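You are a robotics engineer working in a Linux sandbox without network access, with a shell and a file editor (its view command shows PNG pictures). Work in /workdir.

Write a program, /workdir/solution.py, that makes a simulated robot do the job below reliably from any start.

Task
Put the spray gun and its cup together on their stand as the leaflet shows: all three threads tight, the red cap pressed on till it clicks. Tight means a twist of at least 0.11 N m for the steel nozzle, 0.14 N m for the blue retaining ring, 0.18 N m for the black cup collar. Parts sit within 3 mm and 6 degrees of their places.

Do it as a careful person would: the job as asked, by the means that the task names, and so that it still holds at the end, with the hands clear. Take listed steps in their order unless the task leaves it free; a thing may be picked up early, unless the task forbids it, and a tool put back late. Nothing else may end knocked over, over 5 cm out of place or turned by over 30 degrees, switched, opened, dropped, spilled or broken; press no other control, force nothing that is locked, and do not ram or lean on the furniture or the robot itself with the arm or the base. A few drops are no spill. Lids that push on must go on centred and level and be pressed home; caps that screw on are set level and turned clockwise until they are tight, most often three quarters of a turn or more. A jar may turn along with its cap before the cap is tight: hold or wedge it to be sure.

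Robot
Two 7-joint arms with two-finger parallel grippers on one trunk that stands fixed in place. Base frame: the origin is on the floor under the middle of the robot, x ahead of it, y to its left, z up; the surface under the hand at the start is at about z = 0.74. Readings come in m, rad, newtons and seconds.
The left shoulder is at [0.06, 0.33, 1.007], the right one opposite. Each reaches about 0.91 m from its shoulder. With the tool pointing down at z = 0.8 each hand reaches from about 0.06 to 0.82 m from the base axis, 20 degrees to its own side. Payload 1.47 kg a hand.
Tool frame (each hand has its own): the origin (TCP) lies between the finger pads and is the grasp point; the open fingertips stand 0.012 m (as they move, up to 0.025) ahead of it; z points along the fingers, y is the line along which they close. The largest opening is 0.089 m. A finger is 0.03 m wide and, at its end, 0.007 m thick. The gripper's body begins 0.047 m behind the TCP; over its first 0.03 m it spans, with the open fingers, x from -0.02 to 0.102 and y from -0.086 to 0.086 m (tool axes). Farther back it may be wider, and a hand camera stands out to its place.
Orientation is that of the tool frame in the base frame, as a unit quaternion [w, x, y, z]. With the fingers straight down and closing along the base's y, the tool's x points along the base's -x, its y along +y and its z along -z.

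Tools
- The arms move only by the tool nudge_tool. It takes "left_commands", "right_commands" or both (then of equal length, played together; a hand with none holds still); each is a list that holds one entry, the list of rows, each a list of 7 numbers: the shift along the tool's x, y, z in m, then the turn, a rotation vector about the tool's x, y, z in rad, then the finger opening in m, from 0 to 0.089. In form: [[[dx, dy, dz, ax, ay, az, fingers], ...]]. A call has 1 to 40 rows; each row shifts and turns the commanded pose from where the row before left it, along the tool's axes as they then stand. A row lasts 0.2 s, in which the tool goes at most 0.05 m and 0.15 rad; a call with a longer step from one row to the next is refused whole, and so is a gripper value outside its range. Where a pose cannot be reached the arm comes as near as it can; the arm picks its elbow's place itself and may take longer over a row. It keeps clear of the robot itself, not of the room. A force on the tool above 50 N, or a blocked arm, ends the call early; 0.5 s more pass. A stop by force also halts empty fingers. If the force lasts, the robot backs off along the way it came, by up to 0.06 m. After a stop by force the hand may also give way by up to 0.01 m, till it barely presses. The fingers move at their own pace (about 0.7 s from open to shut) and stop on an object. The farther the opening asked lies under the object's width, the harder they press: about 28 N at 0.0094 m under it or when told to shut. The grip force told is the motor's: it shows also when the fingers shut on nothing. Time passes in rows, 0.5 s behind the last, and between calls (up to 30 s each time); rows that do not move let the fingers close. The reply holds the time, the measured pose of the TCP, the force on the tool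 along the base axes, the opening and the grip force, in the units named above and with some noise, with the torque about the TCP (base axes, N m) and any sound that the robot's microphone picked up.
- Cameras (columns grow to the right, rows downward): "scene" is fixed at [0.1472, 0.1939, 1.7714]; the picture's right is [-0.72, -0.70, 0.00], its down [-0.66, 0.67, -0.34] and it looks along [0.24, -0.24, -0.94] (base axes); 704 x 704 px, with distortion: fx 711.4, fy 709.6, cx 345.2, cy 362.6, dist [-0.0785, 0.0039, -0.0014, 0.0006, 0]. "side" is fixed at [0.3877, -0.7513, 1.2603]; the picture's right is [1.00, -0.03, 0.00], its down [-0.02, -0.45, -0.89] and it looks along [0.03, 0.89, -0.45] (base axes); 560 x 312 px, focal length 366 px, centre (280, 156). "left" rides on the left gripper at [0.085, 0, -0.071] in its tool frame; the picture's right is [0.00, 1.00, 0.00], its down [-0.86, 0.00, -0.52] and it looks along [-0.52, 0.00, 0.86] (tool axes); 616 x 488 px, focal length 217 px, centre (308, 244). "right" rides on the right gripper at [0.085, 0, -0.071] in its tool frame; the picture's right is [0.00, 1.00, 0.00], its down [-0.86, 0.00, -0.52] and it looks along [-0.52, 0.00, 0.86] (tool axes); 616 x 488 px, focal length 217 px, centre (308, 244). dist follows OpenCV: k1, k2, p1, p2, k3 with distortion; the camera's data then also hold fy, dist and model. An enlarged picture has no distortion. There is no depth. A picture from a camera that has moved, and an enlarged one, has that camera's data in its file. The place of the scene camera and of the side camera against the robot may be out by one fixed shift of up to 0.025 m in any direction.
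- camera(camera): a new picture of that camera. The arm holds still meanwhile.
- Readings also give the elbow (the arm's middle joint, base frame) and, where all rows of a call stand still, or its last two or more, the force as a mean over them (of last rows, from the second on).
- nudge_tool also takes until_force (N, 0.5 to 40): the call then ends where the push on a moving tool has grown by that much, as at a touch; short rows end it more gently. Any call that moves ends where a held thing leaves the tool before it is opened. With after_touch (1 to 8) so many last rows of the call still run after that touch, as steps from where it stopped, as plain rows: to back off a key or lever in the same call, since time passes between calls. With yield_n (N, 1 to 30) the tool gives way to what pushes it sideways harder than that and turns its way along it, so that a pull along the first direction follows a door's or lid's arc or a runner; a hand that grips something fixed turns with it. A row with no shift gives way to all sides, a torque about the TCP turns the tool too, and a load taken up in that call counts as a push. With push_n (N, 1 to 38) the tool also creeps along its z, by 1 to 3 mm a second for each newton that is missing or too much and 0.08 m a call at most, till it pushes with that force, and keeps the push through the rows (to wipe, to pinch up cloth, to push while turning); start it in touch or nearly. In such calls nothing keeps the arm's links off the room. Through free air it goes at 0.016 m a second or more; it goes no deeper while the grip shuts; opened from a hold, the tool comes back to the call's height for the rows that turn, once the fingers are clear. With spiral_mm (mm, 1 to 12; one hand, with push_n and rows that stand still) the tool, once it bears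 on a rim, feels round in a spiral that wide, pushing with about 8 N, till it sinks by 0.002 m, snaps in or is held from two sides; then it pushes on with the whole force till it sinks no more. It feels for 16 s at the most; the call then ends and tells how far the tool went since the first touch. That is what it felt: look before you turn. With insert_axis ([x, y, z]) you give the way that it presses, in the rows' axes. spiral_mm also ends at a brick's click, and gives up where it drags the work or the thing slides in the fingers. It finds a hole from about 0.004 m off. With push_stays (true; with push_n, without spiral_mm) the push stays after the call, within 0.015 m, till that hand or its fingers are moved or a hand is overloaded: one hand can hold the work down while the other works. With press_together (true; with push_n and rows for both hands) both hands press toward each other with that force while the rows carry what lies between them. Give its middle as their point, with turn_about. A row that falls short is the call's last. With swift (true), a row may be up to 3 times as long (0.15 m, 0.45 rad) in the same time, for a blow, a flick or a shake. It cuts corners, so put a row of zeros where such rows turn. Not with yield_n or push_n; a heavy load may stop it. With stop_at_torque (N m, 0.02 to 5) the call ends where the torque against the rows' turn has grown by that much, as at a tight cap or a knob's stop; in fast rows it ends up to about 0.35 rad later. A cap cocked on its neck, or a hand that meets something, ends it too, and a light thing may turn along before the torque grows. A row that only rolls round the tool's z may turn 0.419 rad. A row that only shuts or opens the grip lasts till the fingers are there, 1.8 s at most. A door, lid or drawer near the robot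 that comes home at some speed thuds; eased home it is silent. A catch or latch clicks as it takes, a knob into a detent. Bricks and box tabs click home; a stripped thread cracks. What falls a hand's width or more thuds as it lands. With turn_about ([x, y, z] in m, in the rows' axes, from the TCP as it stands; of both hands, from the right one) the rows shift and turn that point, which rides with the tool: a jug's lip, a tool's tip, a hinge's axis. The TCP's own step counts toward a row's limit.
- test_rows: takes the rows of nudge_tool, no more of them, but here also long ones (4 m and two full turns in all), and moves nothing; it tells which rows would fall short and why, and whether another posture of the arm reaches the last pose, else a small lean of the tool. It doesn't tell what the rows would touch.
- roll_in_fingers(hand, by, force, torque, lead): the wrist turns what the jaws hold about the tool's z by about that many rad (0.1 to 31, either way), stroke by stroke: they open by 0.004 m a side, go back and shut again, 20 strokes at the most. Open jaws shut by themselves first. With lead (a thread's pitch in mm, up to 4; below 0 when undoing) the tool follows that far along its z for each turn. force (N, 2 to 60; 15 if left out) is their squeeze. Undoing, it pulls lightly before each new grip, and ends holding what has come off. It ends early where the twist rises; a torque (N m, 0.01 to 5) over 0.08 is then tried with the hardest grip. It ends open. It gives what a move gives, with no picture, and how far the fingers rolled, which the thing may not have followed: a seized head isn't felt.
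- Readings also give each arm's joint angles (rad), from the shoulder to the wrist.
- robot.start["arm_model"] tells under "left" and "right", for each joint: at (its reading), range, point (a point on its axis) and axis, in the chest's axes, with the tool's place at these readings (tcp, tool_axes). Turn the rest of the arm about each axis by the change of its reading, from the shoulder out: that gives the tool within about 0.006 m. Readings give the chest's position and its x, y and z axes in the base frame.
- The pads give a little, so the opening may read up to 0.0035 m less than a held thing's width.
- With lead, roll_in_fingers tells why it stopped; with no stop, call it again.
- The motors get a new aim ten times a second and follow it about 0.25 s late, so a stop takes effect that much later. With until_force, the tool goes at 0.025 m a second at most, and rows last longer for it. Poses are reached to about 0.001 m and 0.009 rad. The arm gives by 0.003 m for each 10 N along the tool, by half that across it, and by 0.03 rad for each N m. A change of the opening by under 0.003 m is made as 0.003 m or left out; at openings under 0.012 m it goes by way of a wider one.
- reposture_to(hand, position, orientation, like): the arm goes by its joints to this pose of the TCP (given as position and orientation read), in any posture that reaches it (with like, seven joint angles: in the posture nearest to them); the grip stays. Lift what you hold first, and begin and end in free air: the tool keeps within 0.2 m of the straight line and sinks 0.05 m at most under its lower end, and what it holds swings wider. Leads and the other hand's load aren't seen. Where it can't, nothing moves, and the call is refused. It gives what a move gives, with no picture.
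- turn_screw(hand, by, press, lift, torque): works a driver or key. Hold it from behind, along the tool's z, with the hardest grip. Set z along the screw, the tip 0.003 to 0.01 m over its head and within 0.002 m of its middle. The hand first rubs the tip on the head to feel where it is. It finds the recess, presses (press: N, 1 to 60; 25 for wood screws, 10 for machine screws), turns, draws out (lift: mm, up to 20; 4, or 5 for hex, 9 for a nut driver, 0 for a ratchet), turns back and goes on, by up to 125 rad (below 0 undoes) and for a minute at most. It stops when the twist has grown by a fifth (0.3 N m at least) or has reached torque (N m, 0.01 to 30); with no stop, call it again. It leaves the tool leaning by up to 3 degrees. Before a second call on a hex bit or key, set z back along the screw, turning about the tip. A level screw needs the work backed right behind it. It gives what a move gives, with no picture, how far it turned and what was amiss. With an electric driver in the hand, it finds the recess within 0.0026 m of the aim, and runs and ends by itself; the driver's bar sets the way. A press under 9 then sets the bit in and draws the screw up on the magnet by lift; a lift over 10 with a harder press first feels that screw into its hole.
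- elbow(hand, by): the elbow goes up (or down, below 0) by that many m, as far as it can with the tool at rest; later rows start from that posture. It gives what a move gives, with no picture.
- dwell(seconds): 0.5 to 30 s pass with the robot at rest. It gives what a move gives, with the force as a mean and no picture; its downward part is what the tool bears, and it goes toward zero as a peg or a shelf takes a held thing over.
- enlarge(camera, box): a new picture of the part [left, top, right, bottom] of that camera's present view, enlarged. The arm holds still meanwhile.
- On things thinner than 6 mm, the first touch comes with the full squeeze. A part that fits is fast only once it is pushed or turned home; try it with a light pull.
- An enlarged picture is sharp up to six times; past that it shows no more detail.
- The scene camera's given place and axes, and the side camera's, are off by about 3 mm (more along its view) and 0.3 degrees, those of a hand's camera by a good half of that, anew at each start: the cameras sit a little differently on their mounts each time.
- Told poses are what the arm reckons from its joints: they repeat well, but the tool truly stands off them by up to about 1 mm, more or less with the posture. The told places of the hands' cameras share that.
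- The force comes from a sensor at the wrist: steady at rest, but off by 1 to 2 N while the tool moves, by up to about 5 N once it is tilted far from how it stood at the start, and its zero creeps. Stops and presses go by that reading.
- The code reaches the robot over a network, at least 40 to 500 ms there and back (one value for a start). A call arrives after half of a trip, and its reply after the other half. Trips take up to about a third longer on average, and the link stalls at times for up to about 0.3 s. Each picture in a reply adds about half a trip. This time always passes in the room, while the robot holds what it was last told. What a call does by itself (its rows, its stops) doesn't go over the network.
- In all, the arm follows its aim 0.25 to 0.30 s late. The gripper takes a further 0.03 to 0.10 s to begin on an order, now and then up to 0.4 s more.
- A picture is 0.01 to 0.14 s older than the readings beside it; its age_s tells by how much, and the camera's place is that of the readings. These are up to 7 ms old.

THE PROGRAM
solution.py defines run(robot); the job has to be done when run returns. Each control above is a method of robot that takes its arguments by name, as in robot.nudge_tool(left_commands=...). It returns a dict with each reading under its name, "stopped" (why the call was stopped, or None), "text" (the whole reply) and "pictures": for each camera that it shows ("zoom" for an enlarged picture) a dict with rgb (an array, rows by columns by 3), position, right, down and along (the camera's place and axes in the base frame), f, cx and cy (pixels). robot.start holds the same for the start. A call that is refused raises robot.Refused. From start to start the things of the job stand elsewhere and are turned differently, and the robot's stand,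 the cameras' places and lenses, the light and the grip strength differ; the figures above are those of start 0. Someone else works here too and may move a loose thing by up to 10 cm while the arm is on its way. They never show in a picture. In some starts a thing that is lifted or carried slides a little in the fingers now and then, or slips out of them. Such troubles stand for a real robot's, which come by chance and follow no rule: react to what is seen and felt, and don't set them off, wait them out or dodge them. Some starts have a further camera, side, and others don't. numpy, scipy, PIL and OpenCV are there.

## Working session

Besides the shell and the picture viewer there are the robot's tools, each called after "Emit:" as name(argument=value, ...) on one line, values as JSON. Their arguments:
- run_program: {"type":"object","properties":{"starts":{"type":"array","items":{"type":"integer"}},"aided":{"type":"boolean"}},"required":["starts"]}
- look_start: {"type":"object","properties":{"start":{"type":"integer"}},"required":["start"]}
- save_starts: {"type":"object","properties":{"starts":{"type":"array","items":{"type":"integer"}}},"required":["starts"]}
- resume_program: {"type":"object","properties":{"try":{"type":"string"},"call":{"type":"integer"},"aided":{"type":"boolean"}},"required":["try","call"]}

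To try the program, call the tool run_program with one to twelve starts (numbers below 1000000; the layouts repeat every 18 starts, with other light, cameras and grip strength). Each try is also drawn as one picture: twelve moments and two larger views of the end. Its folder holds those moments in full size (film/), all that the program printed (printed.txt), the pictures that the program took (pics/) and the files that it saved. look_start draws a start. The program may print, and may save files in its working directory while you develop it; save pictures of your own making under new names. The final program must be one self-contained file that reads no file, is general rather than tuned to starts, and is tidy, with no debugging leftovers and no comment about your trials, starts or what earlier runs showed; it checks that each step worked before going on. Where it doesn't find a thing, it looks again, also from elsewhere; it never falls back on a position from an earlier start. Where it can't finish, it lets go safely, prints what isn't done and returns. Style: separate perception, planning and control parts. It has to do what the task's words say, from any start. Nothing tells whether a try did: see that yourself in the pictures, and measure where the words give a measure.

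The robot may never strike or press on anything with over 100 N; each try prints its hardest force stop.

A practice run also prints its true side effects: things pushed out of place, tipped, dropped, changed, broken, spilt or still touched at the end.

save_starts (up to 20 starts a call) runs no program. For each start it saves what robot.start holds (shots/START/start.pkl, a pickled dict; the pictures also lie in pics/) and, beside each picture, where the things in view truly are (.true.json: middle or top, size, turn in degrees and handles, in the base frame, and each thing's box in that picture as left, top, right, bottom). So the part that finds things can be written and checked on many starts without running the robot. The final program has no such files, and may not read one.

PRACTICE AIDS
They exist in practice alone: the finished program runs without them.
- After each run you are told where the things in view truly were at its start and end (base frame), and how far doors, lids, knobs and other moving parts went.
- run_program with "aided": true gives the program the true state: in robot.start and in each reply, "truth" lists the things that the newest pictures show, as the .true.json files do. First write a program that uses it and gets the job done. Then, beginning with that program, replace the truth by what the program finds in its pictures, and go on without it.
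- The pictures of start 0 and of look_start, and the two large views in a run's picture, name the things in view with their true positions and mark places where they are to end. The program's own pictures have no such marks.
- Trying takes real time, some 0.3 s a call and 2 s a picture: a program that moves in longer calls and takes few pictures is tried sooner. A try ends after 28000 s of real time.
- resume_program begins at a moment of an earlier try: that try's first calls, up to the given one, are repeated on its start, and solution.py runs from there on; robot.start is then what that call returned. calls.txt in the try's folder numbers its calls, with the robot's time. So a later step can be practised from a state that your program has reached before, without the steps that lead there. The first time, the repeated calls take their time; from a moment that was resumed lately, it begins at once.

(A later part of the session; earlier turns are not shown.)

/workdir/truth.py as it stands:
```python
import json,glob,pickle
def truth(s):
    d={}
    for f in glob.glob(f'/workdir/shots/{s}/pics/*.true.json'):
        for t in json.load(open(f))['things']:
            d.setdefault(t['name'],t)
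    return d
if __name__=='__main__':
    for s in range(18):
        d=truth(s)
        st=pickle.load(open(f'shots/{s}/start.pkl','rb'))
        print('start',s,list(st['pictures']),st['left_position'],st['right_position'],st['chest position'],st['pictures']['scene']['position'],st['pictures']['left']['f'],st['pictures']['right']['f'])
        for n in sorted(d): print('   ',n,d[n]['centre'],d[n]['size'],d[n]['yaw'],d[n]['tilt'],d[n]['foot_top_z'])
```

View /workdir/pics/m_scene0.png

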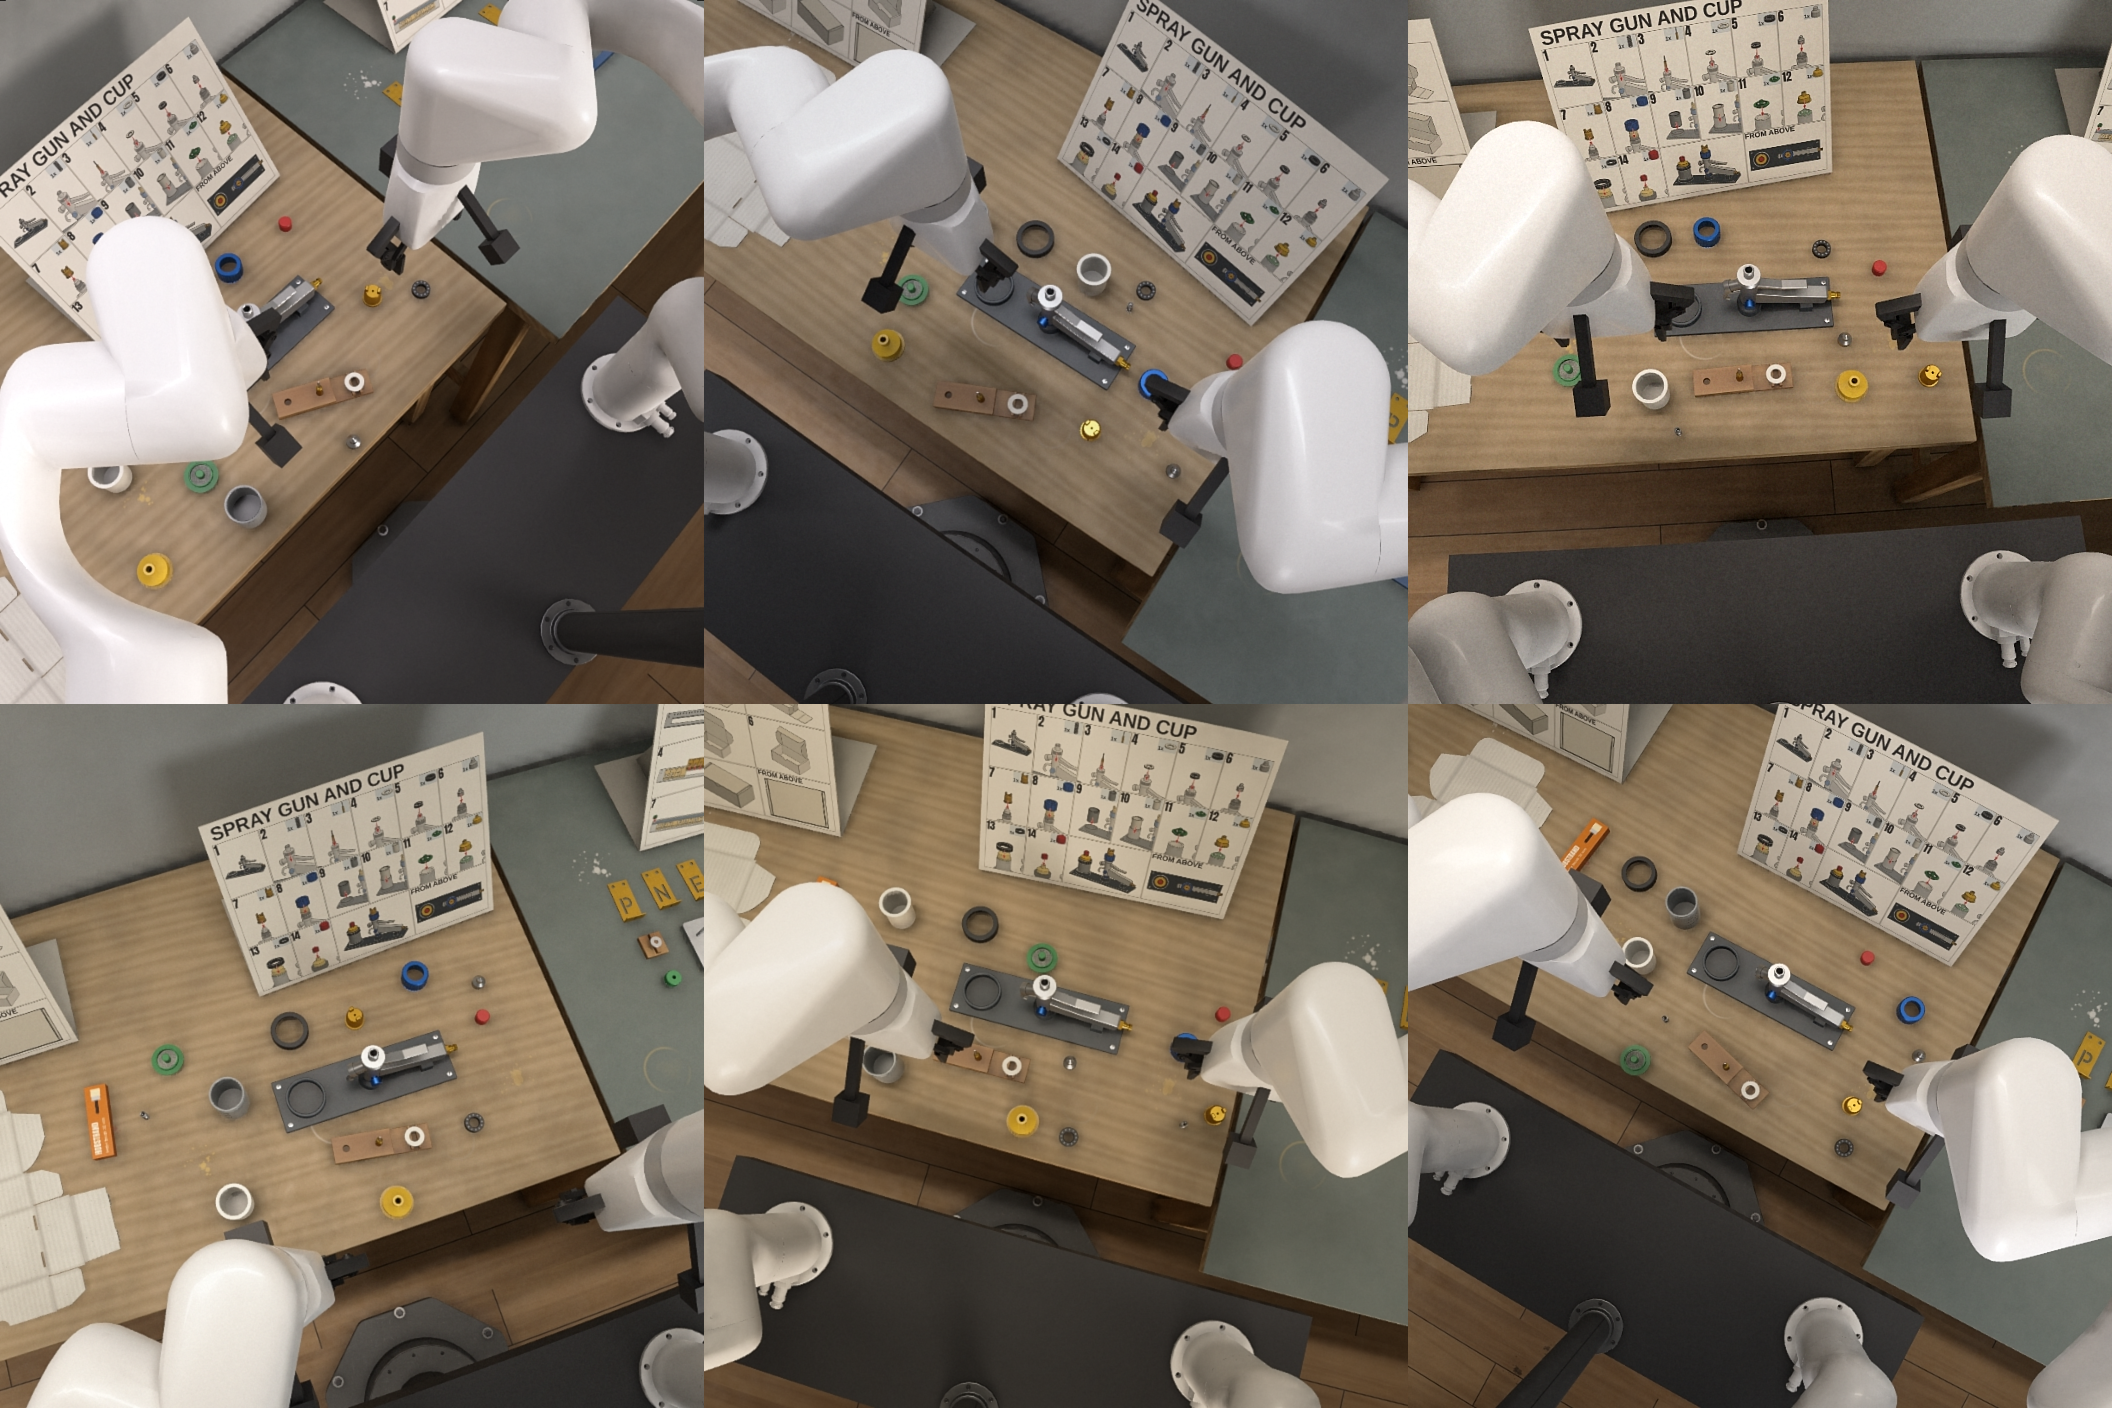

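```bash
cd /workdir; cat > devlib.py <<'E'
import numpy as np, cv2, pickle
from scipy.spatial.transform import Rotation as Rot
def quat2R(q): return Rot.from_quat([q[1],q[2],q[3],q[0]]).as_matrix()
DOWN=np.array([[-1,0,0],[0,1,0],[0,0,-1.]])
def Rz(a): return Rot.from_rotvec([0,0,a]).as_matrix()
def Ry(a): return Rot.from_rotvec([0,a,0]).as_matrix()
def Rx(a): return Rot.from_rotvec([a,0,0]).as_matrix()
def project(pic,P):
    P=np.atleast_2d(P)-pic['position']
    x=P@pic['right'];y=P@pic['down'];z=P@pic['along']
    x=x/z;y=y/z
    if 'dist' in pic and pic['dist'] is not None:
        k1,k2,p1,p2,k3=pic['dist'];r2=x*x+y*y;k=1+k1*r2+k2*r2*r2+k3*r2**3
        x,y=x*k+2*p1*x*y+p2*(r2+2*x*x),y*k+p1*(r2+2*y*y)+2*p2*x*y
    return np.stack([pic['cx']+pic['f']*x,pic['cy']+pic.get('fy',pic['f'])*y],1)
class Dev:
    def __init__(s,robot):
        s.r=robot;s.last=robot.start;s.w={h:robot.start[h+'_gripper_width'] for h in('left','right')};s.n=0
    def pose(s,h): return np.array(s.last[h+'_position']),quat2R(s.last[h+'_orientation'])
    def rows(s,h,p,R,w=None,step=0.04,rstep=0.14):
        p0,R0=s.pose(h); R=R0 if R is None else R
        if w is not None: s.w[h]=w
        rv=Rot.from_matrix(R0.T@R).as_rotvec(); d=np.array(p)-p0
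        n=max(1,int(np.ceil(max(np.linalg.norm(d)/step,np.linalg.norm(rv)/rstep))))
        rows=[];Rc=R0
        for i in range(n):
            rows.append([*(Rc.T@d/n),*(rv/n),min(s.w[h],0.089)]);Rc=Rc@Rot.from_rotvec(rv/n).as_matrix()
        return [[float(x) for x in r] for r in rows]
    def move(s,h,p,R=None,w=None,step=0.04,**k):
        rows=s.rows(h,p,R,w,step)
        for i in range(0,len(rows),40):
            s.last=s.r.nudge_tool(**{h+'_commands':[rows[i:i+40]]},**k)
        p1,R1=s.pose(h)
        print('move',h,np.round(p,4),'err',np.round(p1-p,4),'stop',s.last['stopped'],'pics',list(s.last.get('pictures',{})))
        return s.last
    def save(s,name,pic):
        pickle.dump(pic,open(f'{name}.pkl','wb'))
        cv2.imwrite(f'{name}.png',np.ascontiguousarray(pic['rgb'][:,:,::-1]))
    def zoom(s,cam,box,name):
        r=s.r.enlarge(camera=cam,box=[int(round(b)) for b in box]); z=r['pictures']['zoom']; s.save(name,z)
        print(name,box,{k:(v if k!='rgb' else v.shape) for k,v in z.items()}); return z
    def cam(s,cam,name):
        r=s.r.camera(camera=cam); z=r['pictures'][cam]; s.save(name,z); s.last={**s.last,**r}; return z
E
cat > solution.py <<'E'
import sys; sys.path.insert(0,'/workdir')
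from devlib import *
def run(robot):
    d=Dev(robot)
    print(robot.start.get('truth'))
    print([m for m in dir(robot) if not m.startswith('_')])
    d.zoom('scene',[190,20,500,300],'leaf_all')
    d.zoom('scene',[195,80,355,220],'leaf_a')
    d.zoom('scene',[330,50,490,190],'leaf_b')
    d.zoom('scene',[215,160,375,300],'leaf_c')
    d.zoom('scene',[335,110,495,250],'leaf_d')
    d.zoom('scene',[265,300,465,450],'stand')
    R=Ry(-0.6)@DOWN
    r=d.move('left',[0.66,0.0,1.02],R)
    print(r['text'])
    d.cam('left','lcam')
E
python3 - <<'E'
s=open('/workdir/devlib.py').read()
t=open('/workdir/solution.py').read().split('\n',2)[2]
open('/workdir/solution.py','w').write(s+t)
E
```

```text
(no output)
```

Emit:
run_program(starts=[3], aided=true)

```text
start 3: the program ran to its end; ended at 5 s after 8 calls; force stops 0; side effects: none; picture: runs/002_start3/film.png
truly, at the start (base frame, m): needle spring middle [0.671, 0.305, 0.752], turned 84.0 degrees; paint needle middle [0.518, -0.023, 0.775], turned -98.0 degrees; white gasket middle [0.51, -0.078, 0.757], turned -98.0 degrees; black baffle ring middle [0.503, -0.174, 0.744], turned 18.0 degrees; brass air cap middle [0.72, -0.053, 0.758], turned -163.0 degrees; grey outer cup middle [0.651, 0.17, 0.772], turned -124.0 degrees; white cup liner middle [0.497, 0.205, 0.769], turned 62.0 degrees; green strainer middle [0.75, 0.25, 0.751], turned -132.0 degrees; yellow cup lid middle [0.426, -0.02, 0.758], turned -142.0 degrees; steel nozzle middle [0.718, -0.265, 0.752], turned -60.0 degrees; blue retaining ring middle [0.759, -0.168, 0.753], turned -16.0 degrees; black cup collar middle [0.734, 0.052, 0.748], turned -77.0 degrees; red spout cap middle [0.66, -0.248, 0.748], turned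 77.0 degrees; parts block middle [0.518, -0.028, 0.748], turned -98.0 degrees
truly, at the end (base frame, m): needle spring middle [0.671, 0.305, 0.752], turned 84.0 degrees; paint needle middle [0.518, -0.023, 0.775], turned -98.0 degrees; white gasket middle [0.51, -0.078, 0.757], turned -98.0 degrees; black baffle ring middle [0.503, -0.174, 0.744], turned 18.0 degrees; brass air cap middle [0.72, -0.053, 0.758], turned -163.0 degrees; grey outer cup middle [0.651, 0.17, 0.772], turned -124.0 degrees; white cup liner middle [0.497, 0.205, 0.769], turned 62.0 degrees; green strainer middle [0.75, 0.25, 0.751], turned -132.0 degrees; yellow cup lid middle [0.426, -0.02, 0.758], turned -142.0 degrees; steel nozzle middle [0.718, -0.265, 0.752], turned -60.0 degrees; blue retaining ring middle [0.759, -0.168, 0.753], turned -16.0 degrees; black cup collar middle [0.734, 0.052, 0.748], turned -77.0 degrees; red spout cap middle [0.66, -0.248, 0.748], turned 77.0 degrees; parts block middle [0.518, -0.028, 0.748], turned -98.0 degrees; spray gun leaflet middle [0.917, -0.122, 0.873], turned -86.0 degrees
y([-0.3119, -0.9501,  0.    ]), 'down': array([-0.9123,  0.2995, -0.2792]), 'along': array([ 0.2653, -0.0871, -0.9602]), 'f': 1555.9, 'cx': 352.8, 'cy': 811.5, 'age_s': 0.045, 'rgb': (704, 704, 3)}
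leaf_a [195, 80, 355, 220] {'position': array([0.3624, 0.0849, 1.8026]), 'right': array([-0.3119, -0.9501,  0.    ]), 'down': array([-0.9123,  0.2995, -0.2792]), 'along': array([ 0.2653, -0.0871, -0.9602]), 'f': 3034.6, 'cx': 661.4, 'cy': 1285.6, 'age_s': 0.044, 'rgb': (704, 704, 3)}
leaf_b [330, 50, 490, 190] {'position': array([0.3624, 0.0849, 1.8026]), 'right': array([-0.3119, -0.9501,  0.    ]), 'down': array([-0.9123,  0.2995, -0.2792]), 'along': array([ 0.2653, -0.0871, -0.9602]), 'f': 3028.2, 'cx': 67.0, 'cy': 1416.7, 'age_s': 0.037, 'rgb': (704, 704, 3)}
leaf_c [215, 160, 375, 300] {'position': array([0.3624, 0.0849, 1.8026]), 'right': array([-0.3119, -0.9501,  0.    ]), 'down': array([-0.9123,  0.2995, -0.2792]), 'along': array([ 0.2653, -0.0871, -0.9602]), 'f': 3055.8, 'cx': 573.3, 'cy': 935.7, 'age_s': 0.041, 'rgb': (704, 704, 3)}
leaf_d [335, 110, 495, 250] {'position': array([0.3624, 0.0849, 1.8026]), 'right': array([-0.3119, -0.9501,  0.    ]), 'down': array([-0.9123,  0.2995, -0.2792]), 'along': array([ 0.2653, -0.0871, -0.9602]), 'f': 3044.4, 'cx': 44.8, 'cy': 1154.7, 'age_s': 0.04, 'rgb': (704, 704, 3)}
stand [265, 300, 465, 450] {'position': array([0.3624, 0.0849, 1.8026]), 'right': array([-0.3119, -0.9501,  0.    ]), 'down': array([-0.9123,  0.2995, -0.2792]), 'along': array([ 0.2653, -0.0871, -0.9602]), 'f': 2457.4, 'cx': 282.1, 'cy': 307.9, 'age_s': 0.043, 'rgb': (704, 704, 3)}
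move left [0.66 0.   1.02] err [0.0005 0.0005 0.0003] stop None pics []
clock: 4.9
left_position: [0.6605, 0.0005, 1.0203]
left_orientation: [0.293, 0.001, 0.956, -0.002]
left_contact_force: [-0.4, -0.8, 0.0]
left_torque: [0.1, -0.07, 0.06]
left_gripper_width: 0.0887
left_finger_force: 0.0
left_joint angles: [0.965, 0.407, -0.475, 1.618, -0.204, 0.656, -2.438]
left_elbow: [0.17, 0.2131, 1.2578]
right_position: [0.346, -0.183, 1.1498]
right_orientation: [0.0, 0.0, 1.0, 0.0]
right_contact_force: [0.3, 0.0, 0.5]
right_torque: [0.0, 0.04, 0.0]
right_gripper_width: 0.0887
right_finger_force: 0.0
right_joint angles: [1.141, -0.557, -0.438, 1.962, -0.229, 1.691, -2.405]
right_elbow: [0.033, -0.443, 1.2811]
left joints allow a turn about the tool's z of: [0.698, -6.109]
chest position: [-0.0001, -0.0001, 1.0071]
chest axes: [[1.0, 0.0, 0.0], [0.0, 1.0, 0.0], [0.0, 0.0, 1.0]]
```

```bash
cd /workdir; find runs/002_start3 -type f | head -60; head -c 2500 runs/002_start3/printed.txt; cat runs/002_start3/calls.txt
cat > mont.py <<'E'
import sys
from PIL import Image, ImageDraw
def mont(out,files,cols,size=None,label=True):
    ims=[Image.open(f).convert('RGB') for f in files]
    if size: ims=[im.resize((size,int(size*im.height/im.width)),Image.LANCZOS) for im in ims]
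    w=max(i.width for i in ims);h=max(i.height for i in ims)
    W=Image.new('RGB',(w*cols,h*((len(ims)+cols-1)//cols)))
    for i,im in enumerate(ims):
        if label: ImageDraw.Draw(im).text((2,2),files[i].split('/')[-1][:-4],fill=(255,255,0))
        W.paste(im,((i%cols)*w,(i//cols)*h))
    W.save(out)
if __name__=='__main__':
    mont('/workdir/pics/'+sys.argv[1]+'.png',sys.argv[4:],int(sys.argv[2]),int(sys.argv[3]))
E
```

```text
runs/002_start3/leaf_a.png
runs/002_start3/lcam.pkl
runs/002_start3/leaf_c.pkl
runs/002_start3/film/04_5s.png
runs/002_start3/film/05_5s.png
runs/002_start3/film/03_5s.png
runs/002_start3/film/01_0s.png
runs/002_start3/film/08_5s.png
runs/002_start3/film/10_5s.png
runs/002_start3/film/02_0s.png
runs/002_start3/film/07_5s.png
runs/002_start3/film/00_0s.png
runs/002_start3/film/06_5s.png
runs/002_start3/film/11_5s.png
runs/002_start3/film/09_5s.png
runs/002_start3/stand.png
runs/002_start3/calls.txt
runs/002_start3/solution.py
runs/002_start3/leaf_b.pkl
runs/002_start3/stand.pkl
runs/002_start3/leaf_all.png
runs/002_start3/leaf_b.png
runs/002_start3/leaf_d.png
runs/002_start3/leaf_all.pkl
runs/002_start3/leaf_d.pkl
runs/002_start3/printed.txt
runs/002_start3/leaf_c.png
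runs/002_start3/leaf_a.pkl
runs/002_start3/pics/004_zoom.png
runs/002_start3/pics/000_scene.png
runs/002_start3/pics/003_zoom.json
runs/002_start3/pics/005_zoom.png
runs/002_start3/pics/000_left.json
runs/002_start3/pics/000_left.png
runs/002_start3/pics/008_left.png
runs/002_start3/pics/002_zoom.json
runs/002_start3/pics/000_scene.json
runs/002_start3/pics/008_left.json
runs/002_start3/pics/000_right.png
runs/002_start3/pics/001_zoom.png
runs/002_start3/pics/001_zoom.json
runs/002_start3/pics/006_zoom.json
runs/002_start3/pics/006_zoom.png
runs/002_start3/pics/004_zoom.json
runs/002_start3/pics/000_side.json
runs/002_start3/pics/003_zoom.png
runs/002_start3/pics/002_zoom.png
runs/002_start3/pics/005_zoom.json
runs/002_start3/pics/000_right.json
runs/002_start3/pics/000_side.png
runs/002_start3/film.png
runs/002_start3/lcam.png
[{'name': 'needle spring', 'centre': [0.671, 0.305, 0.752], 'size': [0.009, 0.009, 0.024], 'yaw': 84.0, 'tilt': 0, 'foot_top_z': [0.74, 0.764]}, {'name': 'paint needle', 'centre': [0.518, -0.023, 0.775], 'size': [0.009, 0.009, 0.059], 'yaw': -98.0, 'tilt': 0, 'foot_top_z': [0.746, 0.805]}, {'name': 'white gasket', 'centre': [0.51, -0.078, 0.757], 'size': [0.03, 0.03, 0.003], 'yaw': -98.0, 'tilt': 0, 'foot_top_z': [0.756, 0.759]}, {'name': 'black baffle ring', 'centre': [0.503, -0.174, 0.744], 'size': [0.03, 0.03, 0.009], 'yaw': 18.0, 'tilt': 0, 'foot_top_z': [0.74, 0.749]}, {'name': 'brass air cap', 'centre': [0.72, -0.053, 0.758], 'size': [0.031, 0.031, 0.037], 'yaw': -163.0, 'tilt': 0, 'foot_top_z': [0.74, 0.777]}, {'name': 'grey outer cup', 'centre': [0.651, 0.17, 0.772], 'size': [0.052, 0.052, 0.064], 'yaw': -124.0, 'tilt': 0, 'foot_top_z': [0.74, 0.804]}, {'name': 'white cup liner', 'centre': [0.497, 0.205, 0.769], 'size': [0.051, 0.051, 0.058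], 'yaw': 62.0, 'tilt': 0, 'foot_top_z': [0.74, 0.798]}, {'name': 'green strainer', 'centre': [0.75, 0.25, 0.751], 'size': [0.051, 0.051, 0.022], 'yaw': -132.0, 'tilt': 0, 'foot_top_z': [0.74, 0.762]}, {'name': 'yellow cup lid', 'centre': [0.426, -0.02, 0.758], 'size': [0.051, 0.051, 0.036], 'yaw': -142.0, 'tilt': 0, 'foot_top_z': [0.74, 0.776]}, {'name': 'steel nozzle', 'centre': [0.718, -0.265, 0.752], 'size': [0.021, 0.021, 0.024], 'yaw': -60.0, 'tilt': 0, 'foot_top_z': [0.74, 0.764]}, {'name': 'blue retaining ring', 'centre': [0.759, -0.168, 0.753], 'size': [0.043, 0.043, 0.026], 'yaw': -16.0, 'tilt': 0, 'foot_top_z': [0.74, 0.766]}, {'name': 'black cup collar', 'centre': [0.734, 0.052, 0.748], 'size': [0.06, 0.06, 0.016], 'yaw': -77.0, 'tilt': 0, 'foot_top_z': [0.74, 0.756]}, {'name': 'red spout cap', 'centre': [0.66, -0.248, 0.748], 'size': [0.022, 0.022, 0.017], 'yaw': 77.0, 'tilt': 0, 'foot_top_z': [0.74, 0.757]}, {'name': 'parts block', 'centre': [0.518, -0.028, 0.748], 'size': [0.15, 0.04, 0.016], 'yaw': -98.0, 'tilt': 0, 'foot_top_z': [0.74, 0.756]}]
['Refused', 'start']
leaf_all [190, 20, 500, 300] {'position': array([0.3624, 0.0849, 1.8026]), 'right': array([-0.3119, -0.9501,  0.    ]), 'down': array([-0.9123,  0.2995, -0.2792]), 'along': array([ 0.2653, -0.0871, -0.9602]), 'f': 1555.9, 'cx': 352.8, 'cy': 811.5, 'age_s': 0.045, 'rgb': (704, 704, 3)}
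leaf_a [195, 80, 355, 220] {'position': array([0.3624, 0.0849, 1.8026]), 'right': array([-0.3119, -0.9501,  0.    ]), 'down': array([-0.9123,  0.2995, -01 0.2 s enlarge
2 0.6 s enlarge
3 0.9 s enlarge
4 1.3 s enlarge
5 1.7 s enlarge
6 2.1 s enlarge
7 4.9 s nudge_tool
8 5.1 s camera
```

```bash
cd /workdir; R=runs/002_start3; python3 mont.py a 2 704 $R/leaf_a.png $R/leaf_b.png $R/leaf_c.png $R/leaf_d.png;  python3 mont.py b 2 704 $R/stand.png $R/lcam.png
```

```text
(no output)
```

View /workdir/pics/a.png

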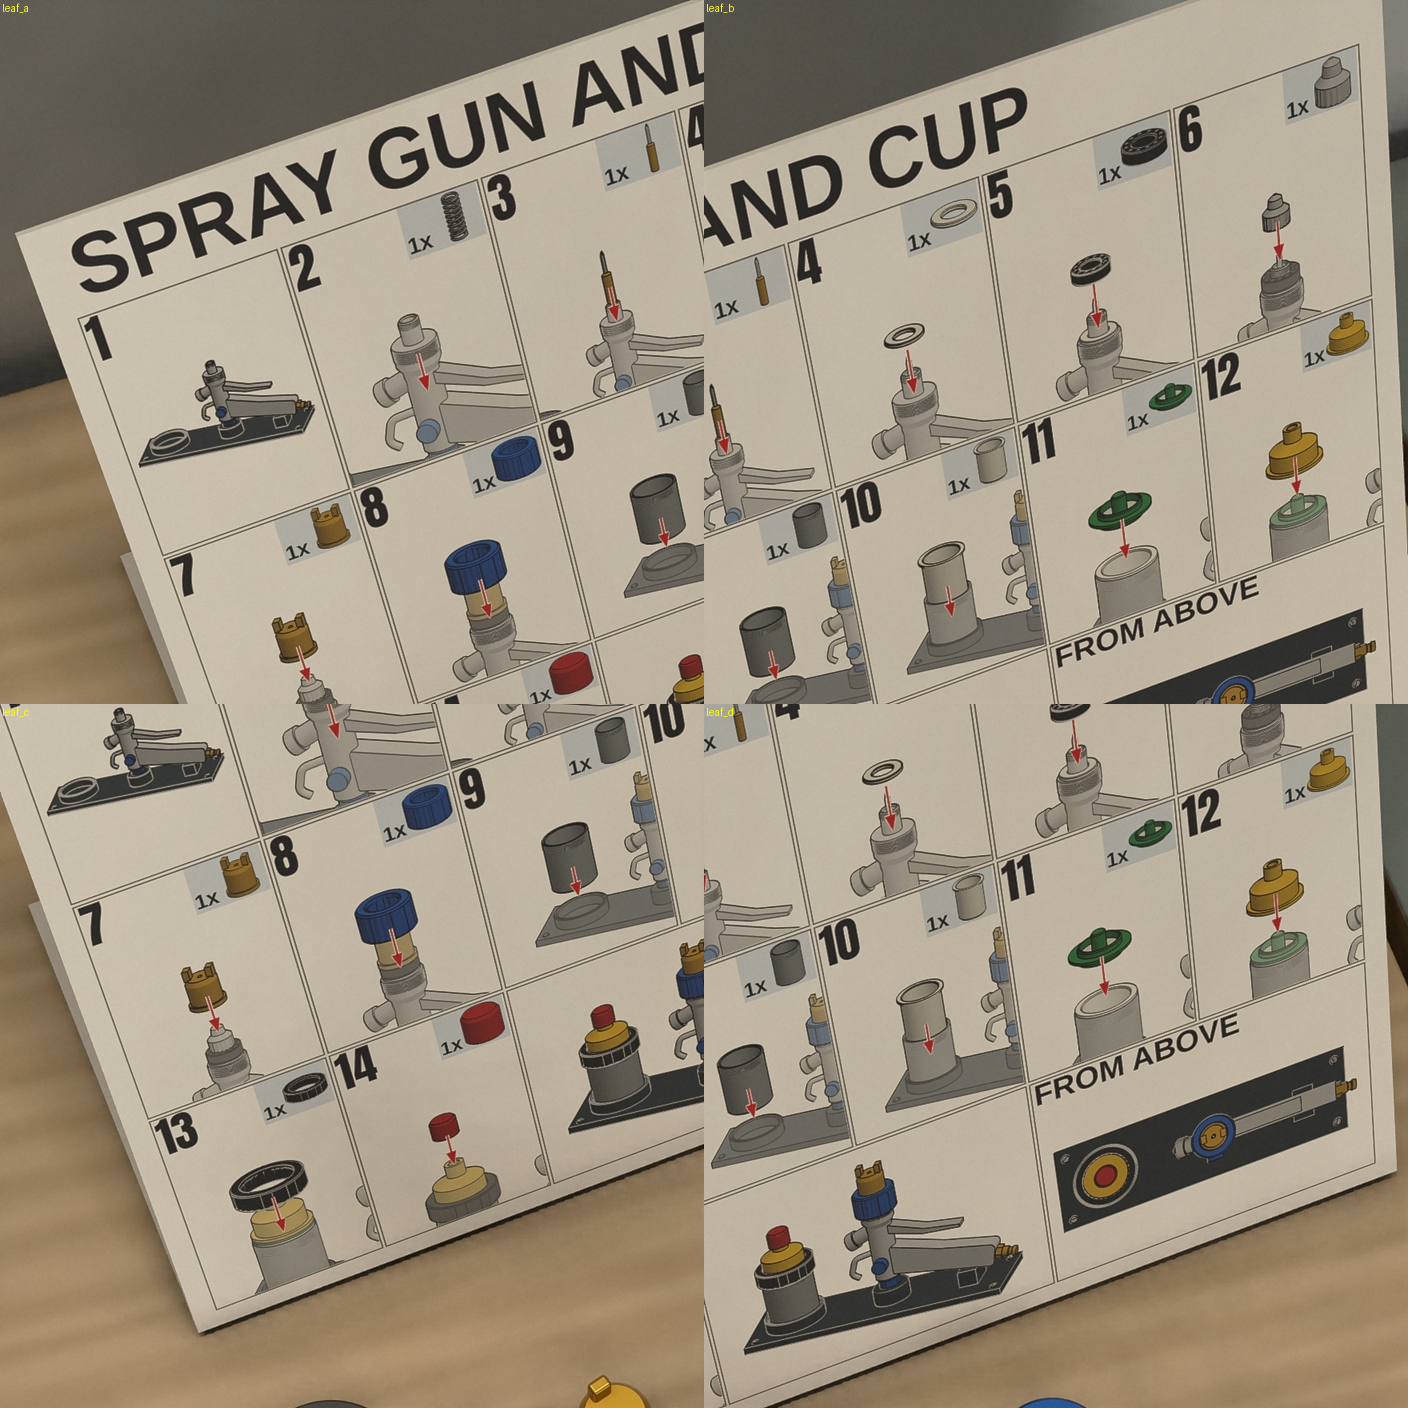

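View /workdir/pics/b.png

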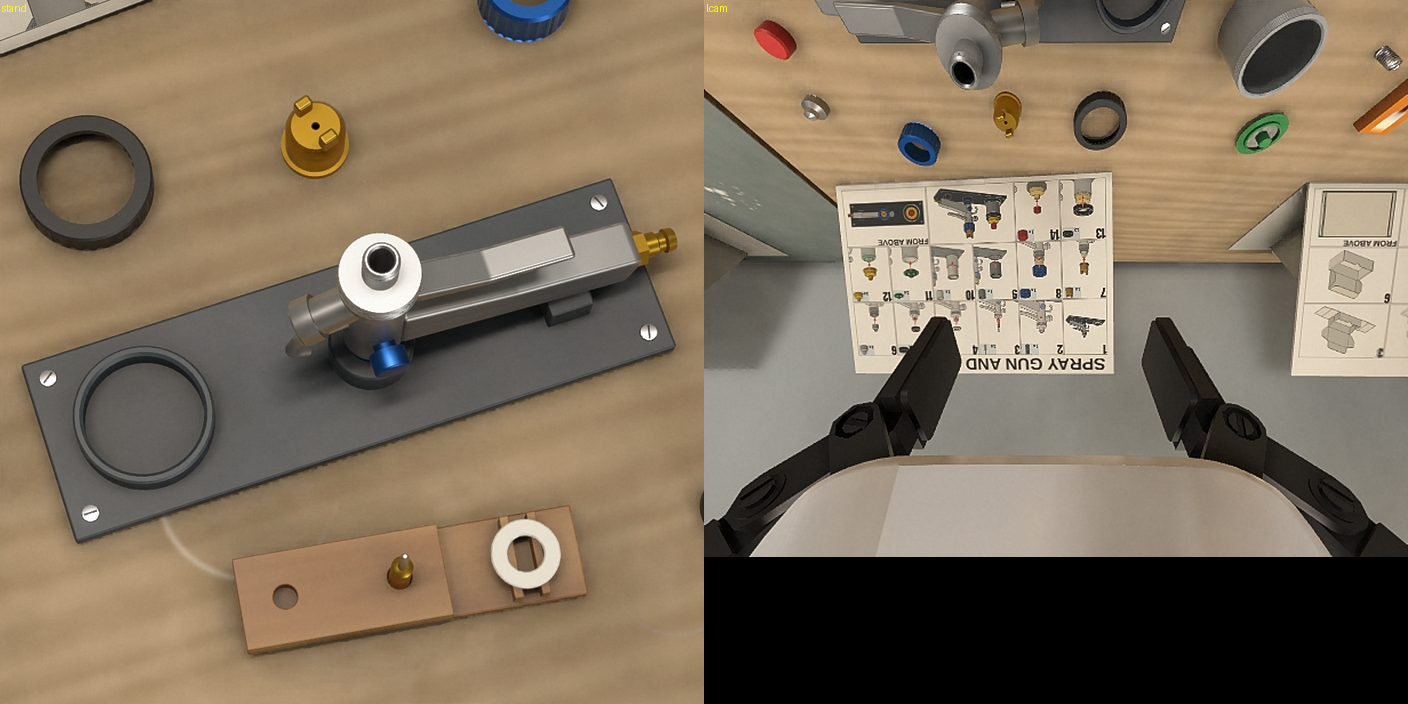

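```bash
cd /workdir
python3 - <<'E'
import pickle,numpy as np
from truth import truth
def ray(p,u,v):
    d=p['along']+p['right']*(u-p['cx'])/p['f']+p['down']*(v-p['cy'])/p['f'];return d/np.linalg.norm(d)
a=pickle.load(open('runs/002_start3/stand.pkl','rb'));b=pickle.load(open('runs/002_start3/lcam.pkl','rb'))
def tri(L):
    A=0;B=0
    for p,u,v in L:
        d=ray(p,u,v);M=np.eye(3)-np.outer(d,d);A=A+M;B=B+M@p['position']
    return np.linalg.solve(A,B)
print(tri([(a,381,262),(b,(963-704)*616/704,69*616/704)]))
for uv,z in [((381,262),0.89),((143,415),0.755),((526,553),0.759),((87,177),0.756)]:
    d=ray(a,*uv);print(a['position']+d*(z-a['position'][2])/d[2])
for s in range(18):
    t=truth(s);st=pickle.load(open(f'shots/{s}/start.pkl','rb'))
    P=np.array([v['centre'] for k,v in t.items() if k not in('green thumb nut','steel washer')])
    print(s,list(st['pictures']),len(t),P.min(0),P.max(0),t['parts block']['centre'],t['parts block']['yaw'],{v['foot_top_z'][0] for v in t.values()},[ (p['f'],p['rgb'].shape[:2]) for p in st['pictures'].values()][:2], {v['tilt'] for v in t.values()})
E
```

```text
[ 0.61956677 -0.04294546  0.88477006]
[ 0.62021357 -0.04022054  0.89      ]
[0.62441036 0.06306493 0.755     ]
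[ 0.51381102 -0.07514615  0.759     ]
[0.73733903 0.0543183  0.756     ]
0 ['scene', 'right', 'left', 'side'] 14 [ 0.305 -0.244  0.744] [0.649 0.347 0.775] [0.391, -0.009, 0.748] -119.0 {0.74, 0.746, 0.756} [(711.4, (704, 704)), (217.0, (488, 616))] {0}
1 ['scene', 'right', 'left', 'side'] 15 [ 0.352 -0.22   0.744] [0.647 0.266 0.775] [0.364, 0.069, 0.748] -64.0 {0.74, 0.746, 0.756} [(655.3, (704, 704)), (217.0, (488, 616))] {0}
2 ['scene', 'right', 'left', 'side'] 14 [ 0.325 -0.263  0.744] [0.649 0.311 0.775] [0.401, 0.021, 0.748] -87.0 {0.74, 0.746, 0.756} [(670.1, (704, 704)), (217.0, (488, 616))] {0}
3 ['scene', 'right', 'left', 'side'] 14 [ 0.426 -0.265  0.744] [0.759 0.305 0.775] [0.518, -0.028, 0.748] -98.0 {0.74, 0.746, 0.756} [(700.5, (704, 704)), (217.0, (488, 616))] {0}
4 ['scene', 'right', 'left', 'side'] 16 [ 0.331 -0.246  0.744] [0.632 0.33  0.775] [0.414, 0.13, 0.748] -89.0 {0.74, 0.746, 0.756} [(656.7, (704, 704)), (217.0, (488, 616))] {0}
5 ['scene', 'right', 'left', 'side'] 14 [ 0.307 -0.256  0.744] [0.647 0.338 0.775] [0.367, 0.012, 0.748] -105.0 {0.74, 0.746, 0.756} [(625.5, (704, 704)), (217.0, (488, 616))] {0}
6 ['scene', 'right', 'left', 'side'] 14 [ 0.414 -0.192  0.744] [0.775 0.342 0.775] [0.502, 0.052, 0.748] -81.0 {0.74, 0.746, 0.756} [(608.5, (704, 704)), (217.0, (488, 616))] {0}
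7 ['scene', 'right', 'left', 'side'] 14 [ 0.312 -0.299  0.744] [0.653 0.184 0.775] [0.39, 0.058, 0.748] -75.0 {0.74, 0.746, 0.756} [(688.6, (704, 704)), (217.0, (488, 616))] {0}
8 ['scene', 'right', 'left', 'side'] 14 [ 0.317 -0.191  0.744] [0.618 0.364 0.775] [0.406, 0.051, 0.748] -95.0 {0.74, 0.746, 0.756} [(878.8, (704, 704)), (217.0, (488, 616))] {0}
9 ['scene', 'right', 'left', 'side'] 14 [ 0.377 -0.344  0.744] [0.712 0.227 0.775] [0.44, -0.075, 0.748] -96.0 {0.74, 0.746, 0.756} [(878.8, (704, 704)), (217.0, (488, 616))] {0}
10 ['scene', 'right', 'left', 'side'] 14 [ 0.407 -0.296  0.744] [0.709 0.227 0.775] [0.426, -0.044, 0.748] -98.0 {0.74, 0.746, 0.756} [(831.0, (704, 704)), (217.0, (488, 616))] {0}
11 ['scene', 'right', 'left', 'side'] 14 [ 0.379 -0.229  0.744] [0.674 0.364 0.775] [0.472, -0.035, 0.748] -85.0 {0.748, 0.746, 0.756, 0.74} [(630.5, (704, 704)), (217.0, (488, 616))] {0}
12 ['scene', 'right', 'left', 'side'] 14 [ 0.313 -0.274  0.744] [0.615 0.313 0.775] [0.404, -0.004, 0.748] -82.0 {0.74, 0.746, 0.756} [(712.3, (704, 704)), (217.0, (488, 616))] {0}
13 ['scene', 'right', 'left', 'side'] 14 [ 0.397 -0.277  0.744] [0.701 0.318 0.775] [0.485, -0.001, 0.748] -92.0 {0.74, 0.746, 0.756} [(674.0, (704, 704)), (217.0, (488, 616))] {0}
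14 ['scene', 'right', 'left', 'side'] 14 [ 0.353 -0.171  0.744] [0.642 0.441 0.775] [0.379, 0.195, 0.748] -69.0 {0.74, 0.746, 0.756} [(878.8, (704, 704)), (217.0, (488, 616))] {0}
15 ['scene', 'right', 'left', 'side'] 14 [ 0.374 -0.17   0.744] [0.706 0.394 0.775] [0.461, 0.123, 0.748] -87.0 {0.74, 0.746, 0.756} [(807.5, (704, 704)), (217.0, (488, 616))] {0}
16 ['scene', 'right', 'left', 'side'] 14 [ 0.379 -0.254  0.744] [0.715 0.35  0.775] [0.469, 0.072, 0.748] -102.0 {0.74, 0.746, 0.756} [(672.8, (704, 704)), (217.0, (488, 616))] {0}
17 ['scene', 'right', 'left', 'side'] 14 [ 0.367 -0.243  0.744] [0.634 0.302 0.775] [0.367, 0.019, 0.748] -90.0 {0.74, 0.746, 0.756} [(723.2, (704, 704)), (217.0, (488, 616))] {0}
```

```bash
cd /workdir; python3 mont.py a 4 470 $(for s in 6 7 8 9 10 11 12 13 14 15 16 17; do echo shots/$s/pics/000_scene.png; done)
```

```text
(no output)
```

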